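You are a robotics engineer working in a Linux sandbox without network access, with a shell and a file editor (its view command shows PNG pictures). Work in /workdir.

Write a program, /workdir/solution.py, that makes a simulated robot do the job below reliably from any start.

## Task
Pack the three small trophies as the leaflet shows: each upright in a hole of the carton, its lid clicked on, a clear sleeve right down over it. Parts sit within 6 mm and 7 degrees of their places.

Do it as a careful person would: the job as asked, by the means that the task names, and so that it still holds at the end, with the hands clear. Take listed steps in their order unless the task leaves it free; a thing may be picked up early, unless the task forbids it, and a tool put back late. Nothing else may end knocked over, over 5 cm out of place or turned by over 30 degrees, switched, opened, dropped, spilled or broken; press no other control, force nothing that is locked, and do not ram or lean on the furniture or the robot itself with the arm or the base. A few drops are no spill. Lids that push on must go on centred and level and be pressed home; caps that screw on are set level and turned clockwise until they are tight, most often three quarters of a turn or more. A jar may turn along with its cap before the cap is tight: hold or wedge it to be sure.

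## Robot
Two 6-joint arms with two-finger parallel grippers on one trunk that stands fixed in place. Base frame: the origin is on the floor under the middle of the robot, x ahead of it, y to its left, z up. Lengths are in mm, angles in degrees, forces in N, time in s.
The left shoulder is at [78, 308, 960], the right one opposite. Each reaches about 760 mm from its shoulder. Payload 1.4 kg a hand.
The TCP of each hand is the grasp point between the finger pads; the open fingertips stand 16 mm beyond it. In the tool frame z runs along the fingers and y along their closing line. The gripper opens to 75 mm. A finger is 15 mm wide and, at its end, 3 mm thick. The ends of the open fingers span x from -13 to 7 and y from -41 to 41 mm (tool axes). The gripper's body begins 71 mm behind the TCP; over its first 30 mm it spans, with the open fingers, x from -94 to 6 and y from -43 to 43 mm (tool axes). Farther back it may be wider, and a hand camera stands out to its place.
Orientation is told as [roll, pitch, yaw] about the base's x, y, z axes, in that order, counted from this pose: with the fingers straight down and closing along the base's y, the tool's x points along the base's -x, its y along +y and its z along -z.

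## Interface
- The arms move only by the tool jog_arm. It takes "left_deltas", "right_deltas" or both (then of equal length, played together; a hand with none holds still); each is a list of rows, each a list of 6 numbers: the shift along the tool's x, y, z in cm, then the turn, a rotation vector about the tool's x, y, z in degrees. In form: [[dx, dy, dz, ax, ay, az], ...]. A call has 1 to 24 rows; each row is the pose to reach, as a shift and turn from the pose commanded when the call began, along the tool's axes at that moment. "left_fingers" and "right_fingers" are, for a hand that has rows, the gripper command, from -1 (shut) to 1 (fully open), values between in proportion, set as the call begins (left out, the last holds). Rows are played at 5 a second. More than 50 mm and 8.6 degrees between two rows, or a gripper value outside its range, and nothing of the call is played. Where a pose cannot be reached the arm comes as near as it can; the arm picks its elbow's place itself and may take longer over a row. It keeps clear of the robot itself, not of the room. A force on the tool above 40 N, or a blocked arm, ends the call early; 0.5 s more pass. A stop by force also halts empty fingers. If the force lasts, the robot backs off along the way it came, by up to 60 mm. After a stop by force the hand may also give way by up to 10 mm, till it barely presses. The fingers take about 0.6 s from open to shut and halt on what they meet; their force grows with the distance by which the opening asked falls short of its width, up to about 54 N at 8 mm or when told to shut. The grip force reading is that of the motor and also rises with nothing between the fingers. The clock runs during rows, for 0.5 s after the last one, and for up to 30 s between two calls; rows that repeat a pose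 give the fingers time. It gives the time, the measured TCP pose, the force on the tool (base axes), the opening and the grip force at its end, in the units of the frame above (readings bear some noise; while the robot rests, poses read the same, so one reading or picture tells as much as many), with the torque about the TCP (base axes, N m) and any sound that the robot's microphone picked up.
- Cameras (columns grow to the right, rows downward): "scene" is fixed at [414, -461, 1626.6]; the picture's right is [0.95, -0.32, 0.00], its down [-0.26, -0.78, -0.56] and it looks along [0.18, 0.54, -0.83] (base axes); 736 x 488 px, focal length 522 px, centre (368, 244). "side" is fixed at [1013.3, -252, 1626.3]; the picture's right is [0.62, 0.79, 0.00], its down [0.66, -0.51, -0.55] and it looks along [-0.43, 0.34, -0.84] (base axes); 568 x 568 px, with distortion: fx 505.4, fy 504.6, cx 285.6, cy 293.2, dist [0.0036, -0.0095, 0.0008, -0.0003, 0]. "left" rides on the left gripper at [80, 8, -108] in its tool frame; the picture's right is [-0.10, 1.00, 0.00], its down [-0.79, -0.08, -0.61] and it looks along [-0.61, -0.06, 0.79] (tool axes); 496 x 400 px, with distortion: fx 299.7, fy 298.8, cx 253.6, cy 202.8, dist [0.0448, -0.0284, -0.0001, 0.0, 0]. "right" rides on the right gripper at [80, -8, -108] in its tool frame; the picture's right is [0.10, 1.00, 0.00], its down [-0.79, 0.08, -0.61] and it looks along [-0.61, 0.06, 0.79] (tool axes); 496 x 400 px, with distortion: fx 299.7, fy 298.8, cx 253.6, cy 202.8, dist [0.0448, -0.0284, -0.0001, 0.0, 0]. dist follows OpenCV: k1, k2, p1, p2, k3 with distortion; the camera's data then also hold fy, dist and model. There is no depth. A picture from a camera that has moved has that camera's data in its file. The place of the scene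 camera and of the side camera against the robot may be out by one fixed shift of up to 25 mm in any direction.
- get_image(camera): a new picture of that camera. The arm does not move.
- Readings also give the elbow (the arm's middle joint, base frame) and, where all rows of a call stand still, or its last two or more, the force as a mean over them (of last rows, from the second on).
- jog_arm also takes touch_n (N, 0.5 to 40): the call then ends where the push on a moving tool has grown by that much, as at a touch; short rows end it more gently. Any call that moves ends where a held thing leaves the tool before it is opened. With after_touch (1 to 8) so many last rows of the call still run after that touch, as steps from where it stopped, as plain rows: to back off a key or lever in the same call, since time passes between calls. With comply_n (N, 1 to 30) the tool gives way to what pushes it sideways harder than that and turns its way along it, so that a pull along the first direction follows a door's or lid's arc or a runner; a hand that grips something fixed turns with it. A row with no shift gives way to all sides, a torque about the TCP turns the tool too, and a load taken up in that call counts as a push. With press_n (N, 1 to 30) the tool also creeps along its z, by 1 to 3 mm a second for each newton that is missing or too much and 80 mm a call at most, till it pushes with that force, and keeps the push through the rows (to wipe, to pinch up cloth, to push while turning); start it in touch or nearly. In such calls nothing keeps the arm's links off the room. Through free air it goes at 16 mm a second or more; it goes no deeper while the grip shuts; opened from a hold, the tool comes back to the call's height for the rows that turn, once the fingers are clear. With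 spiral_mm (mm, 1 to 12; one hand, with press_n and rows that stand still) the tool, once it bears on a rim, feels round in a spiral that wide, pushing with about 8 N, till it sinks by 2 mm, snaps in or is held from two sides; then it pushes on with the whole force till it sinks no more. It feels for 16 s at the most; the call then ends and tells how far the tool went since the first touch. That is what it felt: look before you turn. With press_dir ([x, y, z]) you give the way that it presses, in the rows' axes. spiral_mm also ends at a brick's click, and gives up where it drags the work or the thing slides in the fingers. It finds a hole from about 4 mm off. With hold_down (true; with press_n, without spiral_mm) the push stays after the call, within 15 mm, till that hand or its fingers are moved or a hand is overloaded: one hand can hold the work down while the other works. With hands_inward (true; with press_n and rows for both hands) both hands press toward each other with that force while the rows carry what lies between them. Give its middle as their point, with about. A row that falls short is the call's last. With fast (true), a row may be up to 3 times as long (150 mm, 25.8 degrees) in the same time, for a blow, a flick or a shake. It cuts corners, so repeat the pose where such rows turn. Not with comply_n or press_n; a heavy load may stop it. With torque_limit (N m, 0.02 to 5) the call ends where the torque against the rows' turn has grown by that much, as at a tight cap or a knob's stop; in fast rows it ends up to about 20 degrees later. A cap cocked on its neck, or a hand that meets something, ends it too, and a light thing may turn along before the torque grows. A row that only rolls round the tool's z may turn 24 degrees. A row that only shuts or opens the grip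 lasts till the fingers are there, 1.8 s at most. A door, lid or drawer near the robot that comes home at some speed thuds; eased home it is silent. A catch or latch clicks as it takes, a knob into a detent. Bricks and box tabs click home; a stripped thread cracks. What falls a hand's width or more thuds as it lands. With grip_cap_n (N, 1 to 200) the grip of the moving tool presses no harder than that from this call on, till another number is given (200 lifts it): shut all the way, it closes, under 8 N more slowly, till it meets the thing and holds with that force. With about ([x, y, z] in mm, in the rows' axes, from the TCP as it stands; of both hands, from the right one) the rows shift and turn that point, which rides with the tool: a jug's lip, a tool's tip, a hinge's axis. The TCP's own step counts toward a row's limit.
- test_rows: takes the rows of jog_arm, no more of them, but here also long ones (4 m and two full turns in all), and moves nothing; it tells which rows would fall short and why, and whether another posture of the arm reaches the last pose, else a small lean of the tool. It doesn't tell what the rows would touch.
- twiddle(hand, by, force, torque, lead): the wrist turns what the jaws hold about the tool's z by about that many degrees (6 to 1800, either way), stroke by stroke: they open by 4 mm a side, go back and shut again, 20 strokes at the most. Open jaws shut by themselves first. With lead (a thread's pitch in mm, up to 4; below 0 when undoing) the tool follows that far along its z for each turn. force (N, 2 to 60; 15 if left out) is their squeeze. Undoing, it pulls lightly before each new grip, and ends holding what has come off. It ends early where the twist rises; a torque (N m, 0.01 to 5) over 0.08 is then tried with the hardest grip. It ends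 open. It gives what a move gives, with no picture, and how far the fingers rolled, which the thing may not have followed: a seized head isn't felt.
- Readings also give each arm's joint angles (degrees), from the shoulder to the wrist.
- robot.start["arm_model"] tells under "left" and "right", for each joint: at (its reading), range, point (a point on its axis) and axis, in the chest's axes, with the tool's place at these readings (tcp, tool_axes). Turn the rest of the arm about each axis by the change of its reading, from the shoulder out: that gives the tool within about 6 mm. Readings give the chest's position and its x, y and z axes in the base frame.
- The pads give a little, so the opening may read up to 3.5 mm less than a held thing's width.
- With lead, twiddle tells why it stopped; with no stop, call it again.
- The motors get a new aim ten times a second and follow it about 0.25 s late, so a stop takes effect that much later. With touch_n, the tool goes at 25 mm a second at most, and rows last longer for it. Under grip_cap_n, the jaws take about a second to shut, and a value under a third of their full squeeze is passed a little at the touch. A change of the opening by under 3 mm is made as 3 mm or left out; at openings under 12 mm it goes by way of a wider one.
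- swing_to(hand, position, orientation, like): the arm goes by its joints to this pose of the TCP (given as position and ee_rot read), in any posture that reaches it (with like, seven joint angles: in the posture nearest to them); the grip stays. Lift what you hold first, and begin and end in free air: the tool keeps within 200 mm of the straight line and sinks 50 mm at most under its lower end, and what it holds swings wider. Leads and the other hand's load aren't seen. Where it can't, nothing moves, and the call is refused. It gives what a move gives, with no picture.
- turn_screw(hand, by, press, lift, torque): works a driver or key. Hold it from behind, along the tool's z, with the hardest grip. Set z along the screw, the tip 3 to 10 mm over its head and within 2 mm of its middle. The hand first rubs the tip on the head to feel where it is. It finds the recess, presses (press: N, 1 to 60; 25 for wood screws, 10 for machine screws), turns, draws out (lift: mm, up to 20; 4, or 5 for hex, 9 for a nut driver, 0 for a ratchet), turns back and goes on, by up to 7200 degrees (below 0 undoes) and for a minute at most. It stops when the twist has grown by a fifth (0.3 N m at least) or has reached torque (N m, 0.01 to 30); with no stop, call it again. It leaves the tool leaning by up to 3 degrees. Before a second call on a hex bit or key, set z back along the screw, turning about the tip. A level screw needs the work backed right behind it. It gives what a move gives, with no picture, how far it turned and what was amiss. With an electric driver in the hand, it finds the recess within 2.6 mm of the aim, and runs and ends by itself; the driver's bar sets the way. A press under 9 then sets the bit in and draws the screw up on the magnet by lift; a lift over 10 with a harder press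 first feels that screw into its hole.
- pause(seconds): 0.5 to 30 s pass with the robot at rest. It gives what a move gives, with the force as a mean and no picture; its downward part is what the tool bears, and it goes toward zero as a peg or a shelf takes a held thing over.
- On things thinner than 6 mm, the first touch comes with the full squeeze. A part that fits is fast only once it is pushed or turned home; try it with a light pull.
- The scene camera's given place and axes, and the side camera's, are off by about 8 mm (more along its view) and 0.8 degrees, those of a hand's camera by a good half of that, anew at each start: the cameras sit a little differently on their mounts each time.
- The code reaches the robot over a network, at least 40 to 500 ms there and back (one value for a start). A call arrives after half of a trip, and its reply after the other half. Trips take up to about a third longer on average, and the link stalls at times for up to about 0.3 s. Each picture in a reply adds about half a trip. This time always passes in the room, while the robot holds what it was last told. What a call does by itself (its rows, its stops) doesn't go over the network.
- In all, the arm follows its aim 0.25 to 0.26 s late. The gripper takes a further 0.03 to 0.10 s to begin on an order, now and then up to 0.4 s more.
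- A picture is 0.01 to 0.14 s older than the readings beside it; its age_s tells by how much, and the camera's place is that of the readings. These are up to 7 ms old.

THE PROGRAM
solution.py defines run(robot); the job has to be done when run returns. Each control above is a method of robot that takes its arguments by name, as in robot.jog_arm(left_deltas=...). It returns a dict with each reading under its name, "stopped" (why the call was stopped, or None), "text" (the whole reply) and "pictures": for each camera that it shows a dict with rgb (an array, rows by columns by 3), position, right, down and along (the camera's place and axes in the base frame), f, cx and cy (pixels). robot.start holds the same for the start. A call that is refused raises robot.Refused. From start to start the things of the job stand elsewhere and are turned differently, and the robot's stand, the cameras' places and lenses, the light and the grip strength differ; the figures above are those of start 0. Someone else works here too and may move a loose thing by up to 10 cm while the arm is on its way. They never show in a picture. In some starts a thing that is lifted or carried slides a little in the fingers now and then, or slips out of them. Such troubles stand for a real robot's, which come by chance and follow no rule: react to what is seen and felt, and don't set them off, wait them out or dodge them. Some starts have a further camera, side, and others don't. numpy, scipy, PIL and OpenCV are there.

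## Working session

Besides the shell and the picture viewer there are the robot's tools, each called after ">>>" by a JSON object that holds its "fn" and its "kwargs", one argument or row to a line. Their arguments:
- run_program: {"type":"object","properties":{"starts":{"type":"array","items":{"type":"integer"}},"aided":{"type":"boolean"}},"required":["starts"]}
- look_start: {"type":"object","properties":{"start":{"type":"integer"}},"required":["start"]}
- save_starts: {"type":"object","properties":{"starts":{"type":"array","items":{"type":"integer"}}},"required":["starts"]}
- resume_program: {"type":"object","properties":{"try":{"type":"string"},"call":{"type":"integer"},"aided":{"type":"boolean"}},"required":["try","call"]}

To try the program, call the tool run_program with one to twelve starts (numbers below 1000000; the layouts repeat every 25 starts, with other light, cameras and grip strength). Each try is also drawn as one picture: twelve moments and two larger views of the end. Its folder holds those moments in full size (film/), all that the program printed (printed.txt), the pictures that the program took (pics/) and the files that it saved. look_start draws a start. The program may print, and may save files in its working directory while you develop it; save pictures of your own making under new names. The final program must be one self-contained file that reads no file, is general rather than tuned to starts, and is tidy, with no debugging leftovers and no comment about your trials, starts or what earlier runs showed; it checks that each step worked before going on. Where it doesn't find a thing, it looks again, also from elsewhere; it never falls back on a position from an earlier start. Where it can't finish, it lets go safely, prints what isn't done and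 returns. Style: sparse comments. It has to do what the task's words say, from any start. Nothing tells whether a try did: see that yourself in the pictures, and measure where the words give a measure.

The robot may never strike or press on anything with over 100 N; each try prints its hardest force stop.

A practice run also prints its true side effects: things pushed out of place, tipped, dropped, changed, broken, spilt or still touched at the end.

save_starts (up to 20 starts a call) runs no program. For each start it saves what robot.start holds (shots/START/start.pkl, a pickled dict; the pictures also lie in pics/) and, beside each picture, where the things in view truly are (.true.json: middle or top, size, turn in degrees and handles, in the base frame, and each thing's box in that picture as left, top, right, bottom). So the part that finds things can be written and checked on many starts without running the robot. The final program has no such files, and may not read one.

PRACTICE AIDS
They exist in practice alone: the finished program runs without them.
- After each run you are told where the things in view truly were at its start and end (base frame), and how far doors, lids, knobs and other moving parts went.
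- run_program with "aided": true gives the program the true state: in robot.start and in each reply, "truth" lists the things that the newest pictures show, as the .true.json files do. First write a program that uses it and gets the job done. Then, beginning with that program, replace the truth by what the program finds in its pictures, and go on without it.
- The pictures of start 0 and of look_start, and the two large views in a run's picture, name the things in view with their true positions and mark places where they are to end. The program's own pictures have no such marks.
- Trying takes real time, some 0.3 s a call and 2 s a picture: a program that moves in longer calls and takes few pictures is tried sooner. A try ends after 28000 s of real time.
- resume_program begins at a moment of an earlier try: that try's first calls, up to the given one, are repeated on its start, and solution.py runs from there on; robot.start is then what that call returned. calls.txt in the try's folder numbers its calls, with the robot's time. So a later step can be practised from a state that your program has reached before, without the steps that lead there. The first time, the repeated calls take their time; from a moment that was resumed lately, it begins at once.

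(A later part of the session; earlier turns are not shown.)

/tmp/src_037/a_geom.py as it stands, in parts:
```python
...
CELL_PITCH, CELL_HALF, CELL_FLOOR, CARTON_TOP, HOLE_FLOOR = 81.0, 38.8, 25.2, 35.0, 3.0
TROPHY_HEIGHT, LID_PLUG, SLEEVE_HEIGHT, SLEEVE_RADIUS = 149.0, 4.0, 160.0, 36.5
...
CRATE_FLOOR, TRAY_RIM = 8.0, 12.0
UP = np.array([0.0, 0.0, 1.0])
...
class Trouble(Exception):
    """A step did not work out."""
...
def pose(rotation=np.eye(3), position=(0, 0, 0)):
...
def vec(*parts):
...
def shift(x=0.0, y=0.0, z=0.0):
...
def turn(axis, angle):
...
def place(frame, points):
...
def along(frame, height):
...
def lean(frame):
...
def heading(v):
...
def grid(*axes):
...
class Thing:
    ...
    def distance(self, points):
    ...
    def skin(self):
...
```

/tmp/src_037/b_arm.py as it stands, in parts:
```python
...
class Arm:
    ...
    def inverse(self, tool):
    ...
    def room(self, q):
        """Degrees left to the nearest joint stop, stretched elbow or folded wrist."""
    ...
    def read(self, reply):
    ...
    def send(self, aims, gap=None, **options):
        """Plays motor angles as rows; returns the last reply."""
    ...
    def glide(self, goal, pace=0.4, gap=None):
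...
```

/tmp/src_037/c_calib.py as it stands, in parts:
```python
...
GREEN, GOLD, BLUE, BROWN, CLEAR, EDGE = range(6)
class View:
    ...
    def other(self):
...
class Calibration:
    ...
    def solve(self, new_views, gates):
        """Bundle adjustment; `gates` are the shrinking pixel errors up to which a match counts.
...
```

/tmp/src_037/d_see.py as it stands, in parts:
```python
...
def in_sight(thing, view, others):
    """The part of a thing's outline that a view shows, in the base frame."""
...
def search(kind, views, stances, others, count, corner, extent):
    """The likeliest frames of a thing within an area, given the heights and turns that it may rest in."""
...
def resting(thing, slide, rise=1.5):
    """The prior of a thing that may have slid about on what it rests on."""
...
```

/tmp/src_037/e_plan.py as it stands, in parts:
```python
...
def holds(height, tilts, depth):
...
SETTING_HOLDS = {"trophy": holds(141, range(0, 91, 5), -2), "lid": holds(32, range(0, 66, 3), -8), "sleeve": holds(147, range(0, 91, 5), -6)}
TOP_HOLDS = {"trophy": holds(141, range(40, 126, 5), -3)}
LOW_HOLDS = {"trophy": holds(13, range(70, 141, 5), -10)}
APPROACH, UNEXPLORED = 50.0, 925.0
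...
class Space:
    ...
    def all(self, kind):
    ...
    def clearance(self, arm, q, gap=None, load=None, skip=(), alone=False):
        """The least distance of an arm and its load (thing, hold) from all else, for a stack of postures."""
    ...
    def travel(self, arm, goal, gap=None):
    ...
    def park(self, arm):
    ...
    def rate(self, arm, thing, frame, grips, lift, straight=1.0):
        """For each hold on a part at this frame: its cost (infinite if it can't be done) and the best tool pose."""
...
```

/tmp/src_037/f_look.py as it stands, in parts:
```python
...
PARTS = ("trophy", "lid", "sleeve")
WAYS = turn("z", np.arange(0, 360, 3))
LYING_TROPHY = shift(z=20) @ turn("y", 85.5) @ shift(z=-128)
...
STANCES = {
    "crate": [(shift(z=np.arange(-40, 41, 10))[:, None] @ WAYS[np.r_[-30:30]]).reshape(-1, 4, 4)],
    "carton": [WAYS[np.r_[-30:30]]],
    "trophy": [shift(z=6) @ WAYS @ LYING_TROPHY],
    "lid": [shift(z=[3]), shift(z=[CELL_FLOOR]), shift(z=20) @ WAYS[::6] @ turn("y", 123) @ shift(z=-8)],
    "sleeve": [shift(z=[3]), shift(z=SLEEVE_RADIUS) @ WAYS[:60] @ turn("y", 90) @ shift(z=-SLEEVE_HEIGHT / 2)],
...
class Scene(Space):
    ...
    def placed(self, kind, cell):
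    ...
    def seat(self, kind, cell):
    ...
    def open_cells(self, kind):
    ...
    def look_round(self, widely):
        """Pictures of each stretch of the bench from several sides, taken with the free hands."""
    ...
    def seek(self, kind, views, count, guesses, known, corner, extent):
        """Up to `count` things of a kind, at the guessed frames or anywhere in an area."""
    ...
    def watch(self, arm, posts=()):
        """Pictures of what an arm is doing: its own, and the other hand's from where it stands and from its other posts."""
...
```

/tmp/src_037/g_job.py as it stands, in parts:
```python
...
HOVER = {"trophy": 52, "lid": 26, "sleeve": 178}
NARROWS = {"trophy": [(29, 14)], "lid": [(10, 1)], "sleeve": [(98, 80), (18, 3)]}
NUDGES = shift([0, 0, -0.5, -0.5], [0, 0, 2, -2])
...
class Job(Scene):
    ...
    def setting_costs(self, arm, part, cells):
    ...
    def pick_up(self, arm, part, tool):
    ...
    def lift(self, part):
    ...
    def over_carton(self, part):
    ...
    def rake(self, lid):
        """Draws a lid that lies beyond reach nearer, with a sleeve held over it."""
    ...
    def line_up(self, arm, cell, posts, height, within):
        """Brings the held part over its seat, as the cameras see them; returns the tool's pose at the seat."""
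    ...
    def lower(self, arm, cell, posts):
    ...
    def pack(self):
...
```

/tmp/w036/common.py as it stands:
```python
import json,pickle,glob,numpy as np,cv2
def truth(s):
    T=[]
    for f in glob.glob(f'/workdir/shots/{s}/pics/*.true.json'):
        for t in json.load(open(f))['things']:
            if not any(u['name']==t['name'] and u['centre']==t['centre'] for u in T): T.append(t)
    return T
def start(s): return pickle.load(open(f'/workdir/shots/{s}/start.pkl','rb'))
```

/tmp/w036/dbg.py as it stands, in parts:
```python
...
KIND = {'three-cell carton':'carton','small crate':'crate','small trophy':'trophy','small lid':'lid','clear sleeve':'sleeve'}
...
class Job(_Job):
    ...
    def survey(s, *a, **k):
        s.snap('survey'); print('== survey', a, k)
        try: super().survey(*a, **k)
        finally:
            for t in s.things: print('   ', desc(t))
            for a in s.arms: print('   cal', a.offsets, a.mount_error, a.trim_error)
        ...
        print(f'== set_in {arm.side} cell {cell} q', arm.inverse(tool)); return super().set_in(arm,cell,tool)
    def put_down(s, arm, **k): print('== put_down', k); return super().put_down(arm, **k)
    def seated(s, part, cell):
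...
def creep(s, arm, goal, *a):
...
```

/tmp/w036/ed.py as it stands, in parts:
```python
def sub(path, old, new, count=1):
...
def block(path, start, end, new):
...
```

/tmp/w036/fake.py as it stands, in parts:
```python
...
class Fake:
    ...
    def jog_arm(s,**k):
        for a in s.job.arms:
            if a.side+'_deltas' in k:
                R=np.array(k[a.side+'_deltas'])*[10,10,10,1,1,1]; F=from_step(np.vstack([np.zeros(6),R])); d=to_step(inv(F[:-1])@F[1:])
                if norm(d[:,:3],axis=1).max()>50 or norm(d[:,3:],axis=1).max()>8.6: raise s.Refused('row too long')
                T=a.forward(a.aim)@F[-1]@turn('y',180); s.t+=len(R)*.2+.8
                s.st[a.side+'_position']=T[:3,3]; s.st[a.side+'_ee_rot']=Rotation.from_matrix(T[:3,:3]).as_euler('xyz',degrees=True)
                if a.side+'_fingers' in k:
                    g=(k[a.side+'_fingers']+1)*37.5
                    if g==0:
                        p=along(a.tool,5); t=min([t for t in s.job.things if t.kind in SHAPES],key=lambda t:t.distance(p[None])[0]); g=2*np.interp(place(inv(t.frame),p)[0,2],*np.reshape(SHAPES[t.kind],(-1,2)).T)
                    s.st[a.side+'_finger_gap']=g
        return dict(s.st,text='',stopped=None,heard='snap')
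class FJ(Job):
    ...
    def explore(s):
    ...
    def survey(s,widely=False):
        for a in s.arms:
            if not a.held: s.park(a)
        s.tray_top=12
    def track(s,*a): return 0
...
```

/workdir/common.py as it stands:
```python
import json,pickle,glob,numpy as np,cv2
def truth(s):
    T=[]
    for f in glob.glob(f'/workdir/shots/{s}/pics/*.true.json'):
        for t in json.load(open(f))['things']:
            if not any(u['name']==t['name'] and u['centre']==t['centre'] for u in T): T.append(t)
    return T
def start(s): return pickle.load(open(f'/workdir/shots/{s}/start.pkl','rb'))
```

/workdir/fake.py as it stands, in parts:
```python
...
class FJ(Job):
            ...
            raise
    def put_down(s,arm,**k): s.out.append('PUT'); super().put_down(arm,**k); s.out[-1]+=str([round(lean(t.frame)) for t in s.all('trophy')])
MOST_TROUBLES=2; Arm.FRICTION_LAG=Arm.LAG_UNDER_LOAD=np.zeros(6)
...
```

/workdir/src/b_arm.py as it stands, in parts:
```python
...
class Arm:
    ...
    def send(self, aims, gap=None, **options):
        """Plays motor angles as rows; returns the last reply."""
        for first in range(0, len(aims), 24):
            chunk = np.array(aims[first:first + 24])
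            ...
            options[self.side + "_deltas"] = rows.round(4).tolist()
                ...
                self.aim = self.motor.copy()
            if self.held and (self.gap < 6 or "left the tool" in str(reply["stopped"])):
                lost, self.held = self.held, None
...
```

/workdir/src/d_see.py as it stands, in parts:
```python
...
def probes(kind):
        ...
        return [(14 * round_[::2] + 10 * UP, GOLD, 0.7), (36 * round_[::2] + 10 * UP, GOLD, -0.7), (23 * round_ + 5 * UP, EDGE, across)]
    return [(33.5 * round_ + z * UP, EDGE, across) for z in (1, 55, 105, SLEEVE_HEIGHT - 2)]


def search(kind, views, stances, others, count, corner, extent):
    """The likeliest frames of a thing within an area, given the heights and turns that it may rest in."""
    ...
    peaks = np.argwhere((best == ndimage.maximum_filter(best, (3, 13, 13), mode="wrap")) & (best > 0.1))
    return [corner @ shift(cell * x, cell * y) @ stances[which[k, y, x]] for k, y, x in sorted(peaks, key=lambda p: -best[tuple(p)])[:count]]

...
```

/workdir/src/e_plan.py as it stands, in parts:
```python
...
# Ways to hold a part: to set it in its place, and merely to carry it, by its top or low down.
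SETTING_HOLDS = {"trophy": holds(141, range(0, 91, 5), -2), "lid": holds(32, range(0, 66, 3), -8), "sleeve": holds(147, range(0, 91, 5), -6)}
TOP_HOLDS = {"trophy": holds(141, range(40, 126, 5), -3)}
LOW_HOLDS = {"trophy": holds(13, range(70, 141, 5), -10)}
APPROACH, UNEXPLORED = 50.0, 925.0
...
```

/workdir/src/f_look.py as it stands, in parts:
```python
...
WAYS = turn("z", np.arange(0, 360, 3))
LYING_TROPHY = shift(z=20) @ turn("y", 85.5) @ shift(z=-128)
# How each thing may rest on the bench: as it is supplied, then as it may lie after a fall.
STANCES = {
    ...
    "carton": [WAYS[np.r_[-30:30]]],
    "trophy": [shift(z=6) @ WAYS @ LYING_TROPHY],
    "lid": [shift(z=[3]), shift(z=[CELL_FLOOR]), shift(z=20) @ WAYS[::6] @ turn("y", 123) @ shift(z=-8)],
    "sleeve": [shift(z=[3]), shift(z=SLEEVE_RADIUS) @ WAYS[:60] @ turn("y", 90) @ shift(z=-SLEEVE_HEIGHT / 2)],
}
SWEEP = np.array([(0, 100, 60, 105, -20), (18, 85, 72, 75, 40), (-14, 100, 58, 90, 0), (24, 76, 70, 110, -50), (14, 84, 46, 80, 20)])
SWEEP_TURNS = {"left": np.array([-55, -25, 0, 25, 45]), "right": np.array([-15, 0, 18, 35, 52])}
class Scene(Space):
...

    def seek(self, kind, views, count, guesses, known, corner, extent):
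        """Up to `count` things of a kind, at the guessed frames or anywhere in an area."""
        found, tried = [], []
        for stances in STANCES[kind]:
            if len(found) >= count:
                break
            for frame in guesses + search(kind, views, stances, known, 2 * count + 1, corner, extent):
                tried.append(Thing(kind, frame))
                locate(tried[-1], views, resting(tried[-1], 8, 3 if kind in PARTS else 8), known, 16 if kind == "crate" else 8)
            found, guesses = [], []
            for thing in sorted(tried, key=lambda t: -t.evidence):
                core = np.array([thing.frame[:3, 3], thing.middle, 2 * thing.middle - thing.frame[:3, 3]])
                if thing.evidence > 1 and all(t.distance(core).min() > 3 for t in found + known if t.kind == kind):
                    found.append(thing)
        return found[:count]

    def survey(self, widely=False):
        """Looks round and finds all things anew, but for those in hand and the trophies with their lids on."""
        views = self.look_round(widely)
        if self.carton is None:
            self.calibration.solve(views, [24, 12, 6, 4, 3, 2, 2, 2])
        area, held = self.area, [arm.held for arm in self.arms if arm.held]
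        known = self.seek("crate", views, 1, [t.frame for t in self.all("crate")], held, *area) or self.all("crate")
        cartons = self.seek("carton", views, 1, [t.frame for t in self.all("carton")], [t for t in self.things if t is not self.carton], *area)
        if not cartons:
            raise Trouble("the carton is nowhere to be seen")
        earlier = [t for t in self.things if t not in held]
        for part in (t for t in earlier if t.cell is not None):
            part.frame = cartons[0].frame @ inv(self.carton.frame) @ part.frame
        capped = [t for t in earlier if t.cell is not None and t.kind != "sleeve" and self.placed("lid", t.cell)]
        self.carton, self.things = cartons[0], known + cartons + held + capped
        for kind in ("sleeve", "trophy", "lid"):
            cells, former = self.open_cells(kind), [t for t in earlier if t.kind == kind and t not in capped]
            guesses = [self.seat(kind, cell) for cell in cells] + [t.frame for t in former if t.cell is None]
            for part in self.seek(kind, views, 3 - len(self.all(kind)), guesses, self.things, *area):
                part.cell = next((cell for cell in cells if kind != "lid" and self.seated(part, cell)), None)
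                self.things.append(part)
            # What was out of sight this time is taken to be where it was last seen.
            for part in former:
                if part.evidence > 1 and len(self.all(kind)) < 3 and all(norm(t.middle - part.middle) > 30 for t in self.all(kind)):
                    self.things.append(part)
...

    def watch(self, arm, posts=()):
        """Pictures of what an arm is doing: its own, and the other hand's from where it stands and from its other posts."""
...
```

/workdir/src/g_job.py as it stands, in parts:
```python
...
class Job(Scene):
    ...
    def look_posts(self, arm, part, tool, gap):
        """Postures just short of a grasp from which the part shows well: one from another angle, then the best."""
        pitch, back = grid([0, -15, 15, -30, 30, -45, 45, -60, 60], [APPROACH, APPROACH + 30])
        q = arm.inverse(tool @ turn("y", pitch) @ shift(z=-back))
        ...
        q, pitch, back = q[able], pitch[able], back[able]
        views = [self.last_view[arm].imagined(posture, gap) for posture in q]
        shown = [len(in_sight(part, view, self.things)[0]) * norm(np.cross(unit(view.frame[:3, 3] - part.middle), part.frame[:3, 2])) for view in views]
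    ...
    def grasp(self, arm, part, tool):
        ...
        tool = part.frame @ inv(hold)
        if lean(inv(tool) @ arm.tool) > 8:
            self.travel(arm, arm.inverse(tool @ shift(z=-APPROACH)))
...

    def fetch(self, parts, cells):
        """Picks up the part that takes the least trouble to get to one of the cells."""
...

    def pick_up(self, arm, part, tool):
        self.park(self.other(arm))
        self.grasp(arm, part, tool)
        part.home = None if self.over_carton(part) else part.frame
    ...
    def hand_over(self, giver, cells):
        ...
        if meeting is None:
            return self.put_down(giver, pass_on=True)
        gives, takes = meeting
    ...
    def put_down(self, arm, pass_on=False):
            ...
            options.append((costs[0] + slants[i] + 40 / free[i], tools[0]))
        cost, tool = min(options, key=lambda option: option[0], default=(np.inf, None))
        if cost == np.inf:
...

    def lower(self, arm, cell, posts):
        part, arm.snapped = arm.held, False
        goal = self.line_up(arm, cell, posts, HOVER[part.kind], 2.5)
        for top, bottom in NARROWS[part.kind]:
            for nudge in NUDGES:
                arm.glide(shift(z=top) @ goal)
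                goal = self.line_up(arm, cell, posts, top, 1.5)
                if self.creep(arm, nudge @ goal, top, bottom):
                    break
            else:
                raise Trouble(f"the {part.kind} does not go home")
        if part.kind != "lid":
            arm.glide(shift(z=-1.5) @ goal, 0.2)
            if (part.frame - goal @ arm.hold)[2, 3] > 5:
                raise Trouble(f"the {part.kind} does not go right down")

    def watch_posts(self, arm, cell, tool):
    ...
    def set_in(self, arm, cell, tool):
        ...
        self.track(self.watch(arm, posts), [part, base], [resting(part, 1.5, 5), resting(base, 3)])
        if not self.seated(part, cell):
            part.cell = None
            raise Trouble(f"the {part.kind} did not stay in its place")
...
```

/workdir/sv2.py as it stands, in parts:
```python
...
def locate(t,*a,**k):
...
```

```bash
cd /workdir; cat ed.py; PYTHONPATH=. python3 - <<'EOF'
from ed import *
# seeing
sub('d','''    return [(33.5 * round_ + z * UP, EDGE, across) for z in (1, 55, 105, SLEEVE_HEIGHT - 2)]''',
'''    axis = vec(0, 0, np.linspace(20, 140, 7))
    return [(33.5 * round_ + z * UP, EDGE, across) for z in (1, 55, 105, SLEEVE_HEIGHT - 2)] + [(axis, CLEAR, 0.35), (axis, BLUE, -0.7)]''')
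sub('d','def search(kind, views, stances, others, count, corner, extent):','def search(kind, views, stances, others, corner, extent):')
sub('d','key=lambda p: -best[tuple(p)])[:count]]','key=lambda p: -best[tuple(p)])[:20]]')
sub('f','''LYING_TROPHY = shift(z=20) @ turn("y", 85.5) @ shift(z=-128)
''','''LYING = {"trophy": shift(z=20) @ turn("y", 85.5) @ shift(z=-128), "lid": shift(z=20) @ turn("y", 123) @ shift(z=-8),
         "sleeve": shift(z=SLEEVE_RADIUS) @ turn("y", 90) @ shift(z=-SLEEVE_HEIGHT / 2)}
''')
sub('f','''    "trophy": [shift(z=6) @ WAYS @ LYING_TROPHY],
    "lid": [shift(z=[3]), shift(z=[CELL_FLOOR]), shift(z=20) @ WAYS[::6] @ turn("y", 123) @ shift(z=-8)],
    "sleeve": [shift(z=[3]), shift(z=SLEEVE_RADIUS) @ WAYS[:60] @ turn("y", 90) @ shift(z=-SLEEVE_HEIGHT / 2)],
}
''','''    "trophy": [shift(z=z) @ WAYS @ turn("y", dip) @ LYING["trophy"] for z, dip in ((6, 0), (5, 18), (30, 0), (30, -18))],
    "lid": [shift(z=[3]), WAYS[::5] @ LYING["lid"], shift(z=[CELL_FLOOR]), shift(z=CELL_FLOOR) @ WAYS[::5] @ LYING["lid"]],
    "sleeve": [shift(z=[3]), WAYS[:60] @ LYING["sleeve"], shift(z=20) @ WAYS @ turn("y", 16) @ LYING["sleeve"]],
}
SURE = 3.0
''')
block('f','    def seek(','    def watch(','''    def seek(self, kind, views, count, guesses, known, corner, extent):
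        """Up to `count` things of a kind, at the guessed frames or anywhere in an area."""
        ranked = functools.cache(lambda k: search(kind, views, STANCES[kind][k], known, corner, extent))

        def fitted(frame):
            thing = Thing(kind, frame)
            locate(thing, views, resting(thing, 8, 3 if kind in PARTS else 8), known, 16 if kind == "crate" else 8)
            return thing

        def has_room(thing, others):
            return kind not in PARTS or all(t.distance(place(thing.frame, thing.skin() * [0.5, 0.5, 1])).min() > -4 for t in others)

        found, tried = [], [fitted(frame) for frame in guesses]
        for ranks, k in itertools.product((slice(2 * count + 1), slice(2 * count + 1, None)), range(len(STANCES[kind]))):
            if sum(thing.evidence > SURE for thing in found) >= count:
                break
            found, tried = [], tried + [thing for thing in map(fitted, ranked(k)[ranks]) if has_room(thing, known)]
            for thing in sorted(tried, key=lambda t: -t.evidence):
                if thing.evidence > 1 and has_room(thing, found):
                    found.append(thing)
        return found[:count]

    def survey(self, widely=False):
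        """Looks round and finds all things anew, but for those in hand and the trophies with their lids on."""
        views = self.look_round(widely)
        if self.carton is None:
            self.calibration.solve(views, [24, 12, 6, 4, 3, 2, 2, 2])
        area, held = self.area, [arm.held for arm in self.arms if arm.held]
        known = self.seek("crate", views, 1, [t.frame for t in self.all("crate")], held, *area) or self.all("crate")
        cartons = self.seek("carton", views, 1, [t.frame for t in self.all("carton")], [t for t in self.things if t is not self.carton], *area)
        if not cartons:
            raise Trouble("the carton is nowhere to be seen")
        earlier = [t for t in self.things if t not in held]
        for part in (t for t in earlier if t.cell is not None):
            part.frame = cartons[0].frame @ inv(self.carton.frame) @ part.frame
        capped = [t for t in earlier if t.cell is not None and t.kind != "sleeve" and self.placed("lid", t.cell)]
        self.carton, self.things, sure = cartons[0], known + cartons + held + capped, len(held + capped)
        for kind in ("trophy", "sleeve", "lid"):
            cells, former = self.open_cells(kind), [t for t in earlier if t.kind == kind and t not in capped]
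            guesses = [shift(z=z) @ self.seat(kind, cell) for cell in cells for z in LEDGES[kind]] + [t.frame for t in former if t.cell is None]
            for part in self.seek(kind, views, 3 - len(self.all(kind)), guesses, self.things, *area):
                part.cell = next((cell for cell in cells if kind != "lid" and self.seated(part, cell)), None)
                sure += part.evidence > SURE or any(norm(t.middle - part.middle) < 6 for t in former)
                self.things.append(part)
            # What was out of sight this time is taken to be where it was last seen.
            for part in former:
                if (len(self.all(kind)) < 3 and all(norm(t.middle - part.middle) > 30 for t in self.all(kind))
                        and sum(len(in_sight(part, view, self.things)[0]) for view in views) < 100):
                    self.things.append(part)
        self.tray_top = TRAY_RIM
        return sure == 9

    def take_stock(self, widely):
        for arm in (arm for arm in self.arms if arm.held):
            with contextlib.suppress(Trouble):
                arm.send([arm.aim])
        for again in range(3):
            if self.survey(widely or again > 0):
                return

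''')
sub('f','SURE = 3.0\n','''# Heights over its seat at which a part may have come to rest.
LEDGES = {"trophy": [0], "lid": [4], "sleeve": [0, 10, 90]}
SURE = 3.0
''')
sub('b','''"left the tool" in str(reply["stopped"])''','''f"({self.side} hand): the held thing left" in str(reply["stopped"])''')
sub('e','''LOW_HOLDS = {"trophy": holds(13, range(70, 141, 5), -10)}''','''LOW_HOLDS = {"trophy": holds(13, range(70, 141, 5), -10), "lid": holds(6.5, range(90, 171, 5), -8)}''')
EOF
sed -i 's/try: super().survey(\*a, \*\*k)/try: return super().survey(*a, **k)/' dbg.py; sed -i 's/        s.tray_top=12$/        s.tray_top=12; return True/' fake.py
```

```text
def sub(path, old, new, count=1):
    path={'a':'a_geom','b':'b_arm','c':'c_calib','d':'d_see','e':'e_plan','f':'f_look','g':'g_job'}[path]; path=f'/workdir/src/{path}.py'
    s=open(path).read(); assert old in s, (path, old); open(path,'w').write(s.replace(old,new,count))
def block(path, start, end, new):
    p={'a':'a_geom','b':'b_arm','c':'c_calib','d':'d_see','e':'e_plan','f':'f_look','g':'g_job'}[path]; p=f'/workdir/src/{p}.py'
    s=open(p).read(); i=s.index(start); j=s.index(end,i+1) if end else len(s); open(p,'w').write(s[:i]+new+s[j:])
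```

```bash
cd /workdir; PYTHONPATH=. python3 - <<'EOF'
from ed import *
block('f','        def fitted(frame):','    def survey(','''        found, tried = [], []
        for ranks, k in itertools.product((slice(2 * count + 1), slice(2 * count + 1, None)), range(len(STANCES[kind]))):
            if sum(thing.evidence > SURE for thing in found) >= count:
                break
            for frame in guesses + ranked(k)[ranks]:
                tried.append(Thing(kind, frame))
                locate(tried[-1], views, resting(tried[-1], 8, 3 if kind in PARTS and k == 0 else 8), known, 16 if kind == "crate" else 8)
            found, guesses = [], []
            for thing in sorted(tried, key=lambda t: -t.evidence):
                core = np.array([thing.frame[:3, 3], thing.middle, 2 * thing.middle - thing.frame[:3, 3]])
                if thing.evidence > 1 and all(t.distance(core).min() > 3 for t in found + known if t.kind == kind):
                    found.append(thing)
        return found[:count]

''')
sub('f','corner, extent))\n\n        found, tried','corner, extent))\n        found, tried')
block('g','        pitch, back = grid(','        views = [self.last_view[arm].imagined','''        pitch, back, up = grid([0, -15, 15, -30, 30, -45, 45, -60, 60], [0, 30], [0, 50])
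        q = arm.inverse(shift(z=up) @ tool @ turn("y", pitch) @ shift(z=-APPROACH - back))
        able = [0, *np.flatnonzero((arm.room(q) > 3) & (self.clearance(arm, q, gap) > 15))]
        q, pitch, back = q[able], pitch[able], (back + 2 * up)[able]
''')
sub('g','''        if lean(inv(tool) @ arm.tool) > 8:''','''        if lean(inv(tool) @ arm.tool) > 8 or norm((inv(tool) @ arm.tool)[:2, 3]) > 15:''')
block('g','    def fetch(','    def pick_up(','''    def ways_to_take(self, part, frame, sets, detours=True):
        """Cost, arm, tool pose and frame of a resting part for each way to get it to a cell; `sets` are the arms' setting costs."""
        frames = [frame] + [frame @ shift(z=SLEEVE_HEIGHT) @ turn("x", 180)] * int(part.kind == "sleeve" and lean(frame) > 45)
        for arm, frame in itertools.product(self.arms, frames):
            # A part held low has to change hands once, one held by its top twice; the last resort is to put it down on the way.
            ways = [(SETTING_HOLDS, sets[arm]), (LOW_HOLDS, sets[self.other(arm)].min() + 3.5), (TOP_HOLDS, sets[arm].min() + 7)]
            for grips, onward in ways[:3 if detours else 1]:
                if part.kind in grips:
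                    costs, tools = self.rate(arm, part, frame, grips[part.kind], self.lift(Thing(part.kind, frame)))
                    costs += np.minimum(onward, 20) + self.in_a_row * (self.random.random(len(costs)) + self.random.random())
                    yield costs.min(), arm, tools[costs.argmin()], frame

    def fetch(self, parts, cells):
        """Picks up the part that takes the least trouble to get to one of the cells."""
        sets, options = {arm: self.setting_costs(arm, parts[0], cells) for arm in self.arms}, []
        for part in parts:
            # A part on the carton goes first, and so does one at the end of the reach while the way to it is free.
            urgency = 40 * self.over_carton(part) + (max(min(norm((part.frame - a.base)[:2, 3]) for a in self.arms) - 715, 0) / 9) ** 2
            options += [(cost - urgency, part, *way) for cost, *way in self.ways_to_take(part, part.frame, sets)]
        cost, part, arm, tool, frame = min(options, key=lambda option: option[0])
        if cost < np.inf:
            part.frame = frame
            self.pick_up(arm, part, tool)
        elif part.kind == "lid" and lean(frame) < 10 and not self.over_carton(part):
            self.rake(part)
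        else:
            for arm in self.arms:
                arm.padding /= 3
            raise Trouble(f"no {part.kind} can be reached")

''')
sub('g','return self.put_down(giver, pass_on=True)','return self.put_down(giver, {arm: self.setting_costs(arm, part, cells) for arm in self.arms})')
block('g','    def put_down(','        cost, tool = min(options','''    def put_down(self, arm, sets=None):
        """Puts the held part back, or on a free spot; given the arms' setting costs, where it can be taken by a better hold."""
        part, draw, count, options = arm.held, self.random, 1500, []
        stances = np.array([np.eye(4), *(shift(z=3) @ LYING[part.kind] @ turn("y", [0, -20, -45]))])
        which = draw.choice([1, 1, 1, 2, 3] if part.kind == "trophy" else [0, 1], count)
        spots, drawback = pose(position=draw.uniform([180, -90, 0], [400, 130, 0], (count, 3))), np.array([0, 8, 40, 60])[which]
        frames = self.bench @ spots @ turn("z", draw.uniform(0, 360, count)) @ stances[which]
        if part.home is not None and not sets:
            frames[0], drawback[0] = part.home, -10
        free = self.distance(place(frames, part.skin()) * [1, 1, 0] + along(self.bench, 32) * UP, [part]).min(1)
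        for i in np.flatnonzero(free > 5)[:120]:
            costs, tools = self.rate(arm, part, frames[i], inv(arm.hold)[None], 70)
            if sets and costs[0] < np.inf:
                costs += min(25, *(way[0] for way in self.ways_to_take(part, frames[i], sets, detours=False)))
            options.append((costs[0] + drawback[i] + 40 / free[i], tools[0]))
''')
block('g','    def lower(','        if part.kind != "lid":\n            arm.glide(shift(z=-1.5)','''    def lower(self, arm, cell, posts):
        part, hover, arm.snapped = arm.held, HOVER[arm.held.kind], False
        goal = self.line_up(arm, cell, posts, hover, 2.5)
        for top, bottom in NARROWS[part.kind]:
            for nudge in NUDGES:
                arm.glide(shift(z=top) @ goal)
                goal = self.line_up(arm, cell, posts, top, 1.5)
                if self.creep(arm, nudge @ goal, top, bottom):
                    break
                if top > SLEEVE_HEIGHT / 2:
                    # A touch on the ribs may have changed the trophy's lean.
                    arm.glide(shift(z=hover) @ goal)
                    goal = self.line_up(arm, cell, posts, hover, 2.5)
            else:
                raise Trouble(f"the {part.kind} does not go home")
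''')
sub('g','''        if not self.seated(part, cell):
            part.cell = None''','''        if not (part.kind == "lid" or self.seated(part, cell)):
            part.cell = None''')
EOF
sed -i "s/def put_down(s,arm,\*\*k): s.out.append('PUT'); super().put_down(arm,\*\*k)/def put_down(s,arm,*k): s.out.append('PUT'); super().put_down(arm,*k)/" fake.py
sed -i "s/def put_down(s, arm, \*\*k): print('== put_down', k); return super().put_down(arm, \*\*k)/def put_down(s, arm, *k): print('== put_down', len(k)); return super().put_down(arm, *k)/" dbg.py
grep -h "seated? lid" runs/03[67]*/log.txt | grep -c True;  grep "seated? lid" runs/03[67]*/log.txt | grep False
cat > fdrop.py <<'EOF'
# planning test: last part of a kind lies somewhere at random
__name__='x'
exec(open('fake.py').read())
kind=sys.argv[1]; P=print; print=lambda *a:J.out.append('!'+a[0][14:])
for n in eval(sys.argv[2]):
    if len({t['name'] for t in common.truth(n)}&set(KIND))<5: continue
    rb=Fake(n); J=rb.job=FJ(rb); R=J.random=np.random.default_rng(n); J.out=[]; J.explore(); J.explore=lambda:0; J.tray_top=12
    if any(len(J.all(k))<3 for k in PARTS): continue
    for k in PARTS[:PARTS.index(kind)+1]:
        for c,t in zip([0,2,1],J.all(k)):
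            if k==kind and c==1: last=t; break
            t.frame=J.seat(k,c); t.cell=c
    while 1:
        p=R.uniform([160,-130,0],[650,180,0]); p[2]=3*(p[0]>450)
        last.frame=J.bench@shift(*p)@turn('z',R.uniform(0,360))@LYING[kind]; S=place(last.frame,last.skin())
        if min(t.distance(S).min() for t in J.things if t is not last)>1: break
    oc=J.open_cells; J.open_cells=lambda k:oc(k) if k==kind else []; t0=time.time()
    try: J.pack()
    except Trouble as e: J.out.append('FAIL')
    P(n,p.round(),round(heading((inv(J.bench)@last.frame)[:3,2])) if last.cell is None else '',*J.out,f'{time.time()-t0:.0f}s')
EOF
export OMP_NUM_THREADS=1; python3 fdrop.py sleeve "range(30)" > /tmp/a1 & python3 fdrop.py lid "range(30)" > /tmp/a2; wait; cat /tmp/a1 /tmp/a2 | sed 's/  */ /g'
```

```text
48
0 [ 580. -120. 3.] sR^90>1(c3) 1s
1 [322. 114. 0.] sL^-55>1(c3)(w337) 1s
2 [634. 82. 3.] sL^-40 PUT[0, 0, 0] sL^40>1 15s
3 [371. 52. 0.] -16 !no sleeve can be reached. !no sleeve can be reached. !no sleeve can be reached. FAIL 1s
4 [371. 115. 0.] sR^-65 PUT[0, 0, 0] sR^40>1 7s
5 [373. 172. 0.] -56 !no sleeve can be reached. !no sleeve can be reached. !no sleeve can be reached. FAIL 0s
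7 [648. 116. 3.] sR^60>1 2s
8 [607. -83. 3.] sR^90>1(c3)(w369) 1s
9 [593. 153. 3.] sR^60>1 1s
10 [442. 104. 0.] sR^-85 PUT[0, 0, 0] sR^45>1 2s
12 [389. 158. 0.] sR^-75 PUT[0, 0, 0] sR^50>1 4s
13 [282. 111. 0.] sR^50>1 1s
14 [477. 98. 3.] sR^85>1(c3) 1s
15 [422. 163. 0.] sR^-35 PUT[0, 0, 0] sR^65>1(c3) 4s
16 [630. 175. 3.] sR^-50 PUT[0, 0, 0] sR^45>1 6s
17 [649. 128. 3.] sR^65>1(c2) 1s
18 [605. 145. 3.] sR^75>1(c3)(w344) 1s
19 [541. 37. 3.] sR^80>1(c3) 1s
20 [ 559. -128. 3.] sR^50>1 2s
21 [646. -65. 3.] -108 sR^-60 PUT !no room to put the sleeve down. PUT !no room to put the sleeve down. PUT !no room to put the sleeve down. FAIL 1s
22 [551. 45. 3.] sR^75>1(c3) 1s
23 [ 620. -126. 3.] sR^-90 PUT[0, 0, 0] sR^55>1 2s
24 [375. 92. 0.] sR^55>1 1s
25 [333. 114. 0.] sR^70>1(c3) 1s
26 [632. 31. 3.] sR^-80 PUT[0, 0, 0] sR^50>1 3s
27 [582. 151. 3.] sR^-70 PUT[0, 0, 0] sR^45>1 5s
28 [ 560. -107. 3.] sR^85>1(c1) 1s
29 [642. 137. 3.] sR^-55 PUT[0, 0, 0] sR^40>1 5s
0 [ 580. -120. 3.] 63 !no lid can be reached. !no lid can be reached. !no lid can be reached. FAIL 1s
1 [322. 114. 0.] lL_-110 PUT[0, 0, 0] lL_-120 PUT[0, 0, 0] lL_-110 PUT[0, 0, 0] lL_-115 lR^60>1 11s
2 [316. 157. 0.] -110 !no lid can be reached. !no lid can be reached. !no lid can be reached. FAIL 1s
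3 [371. 52. 0.] -16 !no lid can be reached. !no lid can be reached. !no lid can be reached. FAIL 1s
4 [371. 115. 0.] 133 lR_170 !the right hand missed the lid. lR_170 !the right hand missed the lid. lR_160 !the right hand missed the lid. FAIL 3s
5 [373. 172. 0.] -56 !no lid can be reached. !no lid can be reached. !no lid can be reached. FAIL 0s
7 [285. 8. 0.] -161 lR_-140 !the right hand missed the lid. lR_-145 !the right hand missed the lid. lR_-150 !the right hand missed the lid. FAIL 3s
8 [607. -83. 3.] 102 !no lid can be reached. !no lid can be reached. !no lid can be reached. FAIL 1s
9 [297. 113. 0.] lR_-90 lL^39>1 3s
10 [442. 104. 0.] -24 !no lid can be reached. !no lid can be reached. !no lid can be reached. FAIL 1s
12 [389. 158. 0.] 68 lR_160 !the right hand missed the lid. lR_170 !the right hand missed the lid. lR_160 !the right hand missed the lid. FAIL 3s
13 [414. -94. 0.] 179 !no lid can be reached. !no lid can be reached. !no lid can be reached. FAIL 2s
14 [477. 98. 3.] -177 !no lid can be reached. !no lid can be reached. !no lid can be reached. FAIL 0s
15 [169. 146. 0.] 83 !no lid can be reached. !no lid can be reached. !no lid can be reached. FAIL 0s
16 [630. 175. 3.] 59 !no lid can be reached. !no lid can be reached. !no lid can be reached. FAIL 1s
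17 [ 459. -128. 3.] 59 !no lid can be reached. !no lid can be reached. !no lid can be reached. FAIL 2s
18 [522. 79. 3.] -130 !no lid can be reached. !no lid can be reached. !no lid can be reached. FAIL 1s
19 [ 183. -102. 0.] lL_-125 lR^42>1 3s
20 [389. 61. 0.] lR_125 lL^63>1 3s
21 [646. -65. 3.] -108 !no lid can be reached. !no lid can be reached. !no lid can be reached. FAIL 0s
22 [487. -2. 3.] -171 !no lid can be reached. !no lid can be reached. !no lid can be reached. FAIL 0s
23 [425. 82. 0.] -93 !no lid can be reached. !no lid can be reached. !no lid can be reached. FAIL 1s
24 [175. 119. 0.] 15 lL_140 !the left hand missed the lid. lL_140 !the left hand missed the lid. lL_140 !the left hand missed the lid. FAIL 5s
25 [333. 114. 0.] lL_-90 lR^27>1 3s
26 [430. 133. 0.] lR_-95 lL^30>1 3s
27 [529. -47. 3.] 162 !no lid can be reached. !no lid can be reached. !no lid can be reached. FAIL 1s
28 [202. 98. 0.] 106 !no lid can be reached. !no lid can be reached. !no lid can be reached. FAIL 1s
29 [622. -30. 3.] 98 !no lid can be reached. !no lid can be reached. !no lid can be reached. FAIL 1s
```

```bash
cd /workdir; PYTHONPATH=. python3 - <<'EOF'
from ed import *
block('g','    def put_down(','        self.park(self.other(arm))\n        self.travel(arm, arm.inverse(shift(z=70)','''    def put_down(self, arm, sets=None):
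        """Puts the held part back, or on a free spot; given the arms' setting costs, where it can be taken by a better hold."""
        part, draw, count, options = arm.held, self.random, 4000, []
        stances = np.array([np.eye(4), *(shift(z=3) @ LYING[part.kind] @ turn("y", [0, -20, -45]))])
        which = draw.choice([1, 1, 1, 2, 3] if part.kind == "trophy" else [0, 1], count)
        spots, drawback = pose(position=draw.uniform([180, -90, 0], [400, 130, 0], (count, 3))), np.array([0, 8, 40, 60])[which]
        frames = self.bench @ spots @ turn("z", draw.uniform(0, 360, count)) @ stances[which]
        if part.home is not None:
            frames[0], drawback[0] = part.home, 70 if sets else -10
        free = self.distance(place(frames, part.skin()) * [1, 1, 0] + along(self.bench, 32) * UP, [part]).min(1)
        for i in np.flatnonzero(free > 5):
            (cost,), (tool,) = self.rate(arm, part, frames[i], inv(arm.hold)[None], 70)
            if cost < np.inf:
                onward = min(25, *(way[0] for way in self.ways_to_take(part, frames[i], sets, detours=False))) if sets else 0
                options.append((cost + onward + drawback[i] + 40 / free[i], tool))
            if len(options) == 50:
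                break
        if not options:
            raise Trouble(f"no room to put the {part.kind} down")
        tool = min(options, key=lambda option: option[0])[1]
''')
EOF
sed -i 's/p=along(a.tool,5)/p=along(a.tool,6)/' fake.py
export OMP_NUM_THREADS=1; python3 fdrop.py trophy "range(50)" > /tmp/a1 & python3 fdrop.py sleeve "[21]+list(range(30,60))" > /tmp/a2; wait; cat /tmp/a1 /tmp/a2 | sed 's/  */ /g;s/\(![^.]*\.\)\( \1\)*/\1/' | grep -E 'FAIL|PUT'; wc -l /tmp/a1 /tmp/a2
```

```text
0 [ 580. -120. 3.] 63 !no trophy can be reached. FAIL 1s
2 [316. 157. 0.] -110 !no trophy can be reached. FAIL 1s
3 [371. 52. 0.] -16 !no trophy can be reached. FAIL 1s
5 [373. 172. 0.] -56 !no trophy can be reached. FAIL 0s
8 [607. -83. 3.] 102 !no trophy can be reached. FAIL 1s
10 [442. 104. 0.] -24 !no trophy can be reached. FAIL 1s
14 [387. 146. 0.] 152 !no trophy can be reached. FAIL 0s
15 [422. 163. 0.] -33 !no trophy can be reached. FAIL 0s
16 [197. 96. 0.] -71 !no trophy can be reached. FAIL 1s
17 [649. 128. 3.] -156 !no trophy can be reached. FAIL 1s
18 [458. 40. 3.] -43 !no trophy can be reached. FAIL 1s
21 [646. -65. 3.] -108 !no trophy can be reached. FAIL 0s
22 [214. 88. 0.] -99 !no trophy can be reached. FAIL 0s
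23 [425. 82. 0.] -93 !no trophy can be reached. FAIL 1s
26 [430. 133. 0.] -34 !no trophy can be reached. FAIL 1s
27 [ 635. -126. 3.] 126 !no trophy can be reached. FAIL 1s
28 [635. 175. 3.] -14 !no trophy can be reached. FAIL 1s
29 [533. 171. 3.] -139 !no trophy can be reached. FAIL 1s
31 [484. 178. 3.] 51 !no trophy can be reached. FAIL 0s
32 [455. 153. 3.] -162 !no trophy can be reached. FAIL 1s
33 [ 554. -124. 3.] 156 !no trophy can be reached. FAIL 1s
34 [ 446. -124. 0.] 143 !no trophy can be reached. FAIL 1s
37 [408. 66. 0.] -3 !no trophy can be reached. FAIL 1s
40 [ 181. -115. 0.] 76 !no trophy can be reached. FAIL 1s
42 [541. -70. 3.] 16 !no trophy can be reached. FAIL 1s
43 [311. 165. 0.] -167 !no trophy can be reached. FAIL 1s
44 [249. 132. 0.] -163 !no trophy can be reached. FAIL 1s
45 [221. 178. 0.] -111 !no trophy can be reached. FAIL 1s
46 [283. 131. 0.] 65 !no trophy can be reached. FAIL 1s
48 [488. 90. 3.] 110 !no trophy can be reached. FAIL 1s
21 [646. -65. 3.] -108 sR^-60 PUT[0, 0, 0] sR^-60 PUT[0, 0, 0] sR^-60 PUT[0, 0, 0] sR^-60 PUT[0, 0, 0] sR^-60 PUT[0, 0, 0] sR^-60 PUT[0, 0, 0] sR^-60 PUT[0, 0, 0] sR^-60 PUT[0, 0, 0] sR^-60 PUT[0, 0, 0] sR^-60 PUT[0, 0, 0] sR^-60 PUT[0, 0, 0] sR^-60 PUT[0, 0, 0] sR^-65 PUT[0, 0, 0] sR^-65 PUT[0, 0, 0] sR^-65 PUT[0, 0, 0] sR^-65 PUT[0, 0, 0] sR^-65 PUT[0, 0, 0] sR^-65 PUT[0, 0, 0] sR^-65 PUT[0, 0, 0] sR^-65 PUT[0, 0, 0] sR^-65 PUT[0, 0, 0] sR^-65 PUT[0, 0, 0] sR^-65 PUT[0, 0, 0] sR^-65 PUT[0, 0, 0] sR^-65 PUT[0, 0, 0] sR^-65 PUT[0, 0, 0] sR^-65 PUT[0, 0, 0] sR^-65 PUT[0, 0, 0] sR^-65 PUT[0, 0, 0] sR^-65 PUT[0, 0, 0] sR^-65 PUT[0, 0, 0] sR^-65 PUT[0, 0, 0] sR^-65 PUT[0, 0, 0] sR^-65 PUT[0, 0, 0] sR^-65 PUT[0, 0, 0] FAIL 30s
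30 [602. -9. 3.] sR^-70 PUT[0, 0, 0] sR^65>1(c3) 9s
31 [505. -65. 3.] -143 sR^-90 PUT !no room to put the sleeve down. PUT !no room to put the sleeve down. PUT !no room to put the sleeve down. FAIL 2s
32 [455. 153. 3.] -162 !no sleeve can be reached. FAIL 0s
33 [ 554. -124. 3.] sR^-90 PUT[0, 0, 0] sR^50>1 4s
34 [533. -75. 3.] sL^-80 PUT[0, 0, 0] sL^40>1 5s
37 [298. 89. 0.] 111 !no sleeve can be reached. FAIL 1s
38 [267. 128. 0.] sL^-80 PUT[0, 0, 0] sR^50>1 6s
40 [540. 117. 3.] sR^-90 PUT[0, 0, 0] sR^55>1 4s
42 [475. 125. 3.] sR^-80 PUT[0, 0, 0] sR^65>1(c3) 3s
43 [311. 165. 0.] -167 !no sleeve can be reached. FAIL 0s
46 [283. 131. 0.] sL^-75 PUT[0, 0, 0] sR^50>1 6s
48 [488. 90. 3.] sR^-60 PUT[0, 0, 0] sR^45>1 5s
50 [444. 147. 0.] -144 !no sleeve can be reached. FAIL 0s
53 [454. 65. 3.] sR^-55 PUT[0, 0, 0] sR^40>1 6s
54 [564. 163. 3.] sR^-65 PUT[0, 0, 0] sR^40>1 6s
56 [ 590. -110. 3.] sR^-90 PUT[0, 0, 0] sR^55>1 4s
57 [625. 168. 3.] sR^-40 PUT[0, 0, 0] sR^45>1 5s
59 [279. -96. 0.] sR^-90 PUT[0, 0, 0] sR^50>1 4s
  46 /tmp/a1
  29 /tmp/a2
  75 total
```

```bash
cd /workdir; cat > t.py <<'EOF'
__name__='x'
exec(open('fake.py').read())
kind=sys.argv[1]
def skewed(hs,tilts,depth,skews): return np.vstack([ (shift(z=h)@turn('x',s)@shift(z=-h))@holds(h,tilts,depth) for h in hs for s in skews])
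if kind=='trophy': G={'set':SETTING_HOLDS[kind],'low':LOW_HOLDS[kind],'top':TOP_HOLDS[kind],'top2':holds(138,range(20,161,10),-6),'low2':holds(13,range(20,161,10),-10),'neck':holds(30,range(20,161,10),-10),'mid':holds(80,range(20,161,10),-8),
  'topskew':skewed([135],range(20,161,20),-6,[-35,-20,20,35]),'lowskew':skewed([15],range(20,161,20),-10,[-35,-20,20,35])}
else: G={'low':LOW_HOLDS[kind],'low2':holds(6.5,range(40,181,10),-10),'skew':skewed([6.5],range(40,181,20),-10,[-35,-20,20,35]),'knob':holds(28,range(50,151,10),-12)}
res=[]
for n in range(0,50):
    if len({t['name'] for t in common.truth(n)}&set(KIND))<5: continue
    rb=Fake(n); J=rb.job=FJ(rb); R=J.random=np.random.default_rng(n); J.out=[]; J.explore(); J.tray_top=12
    if any(len(J.all(k))<3 for k in PARTS): continue
    m=n%3
    for k in PARTS[:PARTS.index(kind)+1]:
        for i,(c,t) in enumerate(zip([0,2,1],J.all(k))):
            if k==kind and i==m: last=t; break
            t.frame=J.seat(k,c); t.cell=c
    for _ in range(2):
      while 1:
        p=R.uniform([160,-130,0],[440,130,0])
        last.frame=J.bench@shift(*p)@turn('z',R.uniform(0,360))@shift(50*(kind=='trophy'))@LYING[kind]; S=place(last.frame,last.skin())
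        if min(t.distance(S).min() for t in J.things if t is not last)>1: break
      r=[]
      for tt in (12,3):
        J.tray_top=tt; r.append([min(J.rate(a,last,last.frame,g,70)[0].min() for a in J.arms)<np.inf for g in G.values()])
      res.append(r)
res=np.array(res); print(list(G)); print(res.mean(0)); print(np.maximum.accumulate(res,2).mean(0))
EOF
export OMP_NUM_THREADS=1; python3 t.py trophy > /tmp/a1 & python3 t.py lid; wait; cat /tmp/a1
```

```text
['low', 'low2', 'skew', 'knob']
[[0.51 0.57 0.76 0.38]
 [0.57 0.61 0.78 0.39]]
[[0.51 0.58 0.76 0.77]
 [0.57 0.62 0.78 0.79]]
['set', 'low', 'top', 'top2', 'low2', 'neck', 'mid', 'topskew', 'lowskew']
[[0.5  0.34 0.53 0.61 0.41 0.5  0.52 0.73 0.49]
 [0.57 0.36 0.62 0.67 0.43 0.59 0.64 0.82 0.52]]
[[0.5  0.67 0.7  0.75 0.76 0.76 0.77 0.83 0.86]
 [0.57 0.71 0.74 0.76 0.77 0.77 0.78 0.87 0.88]]
```

```bash
cd /workdir; PYTHONPATH=. python3 - <<'EOF'
from ed import *
sub('g','''        spots, drawback = pose(position=draw.uniform([180, -90, 0], [400, 130, 0], (count, 3))), np.array([0, 8, 40, 60])[which]
        frames = self.bench @ spots @ turn("z", draw.uniform(0, 360, count)) @ stances[which]
''','''        spots = shift(draw.uniform(180, np.where(which, 580, 400)), draw.uniform(-90, 130, count))
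        frames, drawback = self.bench @ spots @ turn("z", draw.uniform(0, 360, count)) @ stances[which], np.array([0, 8, 40, 60])[which]
''')
sub('e','TOP_HOLDS = {"trophy": holds(141, range(40, 126, 5), -3)}','TOP_HOLDS = {"trophy": holds(140, range(30, 151, 5), -5)}')
sub('e','"sleeve": holds(147, range(0, 91, 5), -6)}','"sleeve": holds(140, range(0, 91, 5), -6)}')
EOF
export OMP_NUM_THREADS=1; (python3 fake.py "[0,2,22,62,64]"; python3 fdrop.py sleeve "[21,31]") > /tmp/a1 & python3 fake.py "[14,31,35,42,80,97]"; wait; cat /tmp/a1
```

```text
14  tL^-55>0 tL_95 tR^40>2(w331) tL^125 tR_-110 tL^65>1 lR^51>0 lR^48>1 lR^48>2 sR^50>2(w388) sR^65>0 sR^65>1(c3) 566s 23
31  tL^-55>0 tL_100 tR^45>2 tL^125 tR_-110 tL^70>1 lR^51>0 lR^51>1 lR^54>2 sR^55>2 sR^65>0 sR^70>1(c3) 559s 23
35  tL_95 tR^55>2 tL^-65 tR_-110 tL^60>0 tL^125 tR_-105 tL^75>1 lR^51>1 lR^30>2 lR^51>0 sR^50>2 sR^70>0 sR^55>1 614s 27
42  tL^-60>0(w477) tL_95 tR^45>2 tL^125 tR_-110 tL^55>1 lR^48>1 lR^51>0 lR^45>2 sR^50>2 sR^60>0 sR^65>1(c3) 559s 24
80  tL_85 tR^45>2 tL_85 tR^45>1 tL^-85 tR_-105 tL^-15>0 lL^36>1 lR^30>2 lL^36>0 sR^35>2 sL^50>0 sR^45>1 563s 46
0  tL^-55>0 tL_85 tR^50>2 tL_85 tR^50>1 lL^57>2 lR^51>1 lR^54>0 sR^60>2 sR^70>0 sR^70>1(c3) 531s 24
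2  tL^-70>0(w451) tL_80 tR^75>2(w335) tL_85 tR^90>1(c4) lL^42>2 lL^45>1 lL^39>0 sL^45>0 sL^55>2 sL^65>1(c3) 555s 27
22  tL^-55>0(w446) tL_95 tR^70>2 tL_95 tR^50>1 lR^51>2 lR^51>1 sR^80 PUT[0, 0, 0] lR^54>0 sR^60>2 sR^70>0 sR^80>1(c3) 582s 25
62  tL^-60>0 tL_85 tR^75>2 tL_85 tR^75>1 lL^48>1 lL^51>2 lL^51>0 sL^80>2 sL^60>0 sR^80>1(c2)(w351) 570s 30
64  tL^-60>0(w464) tL_85 tR^85>2 tL_85 tR^90>1 lL^45>1 lL^51>2 lL^54>0(w385) sL^55>0 sL^65>2 !no sleeve can be reached. !no sleeve can be reached. sL^80>1(c3)(w369) 570s 29
21 [646. -65.   3.]   sR^-60 PUT[0, 0, 0] sR^65>1(c3) 4s
31 [505. -65.   3.]   sR^-85 PUT[0, 0, 0] sR^75>1(c3) 4s
```

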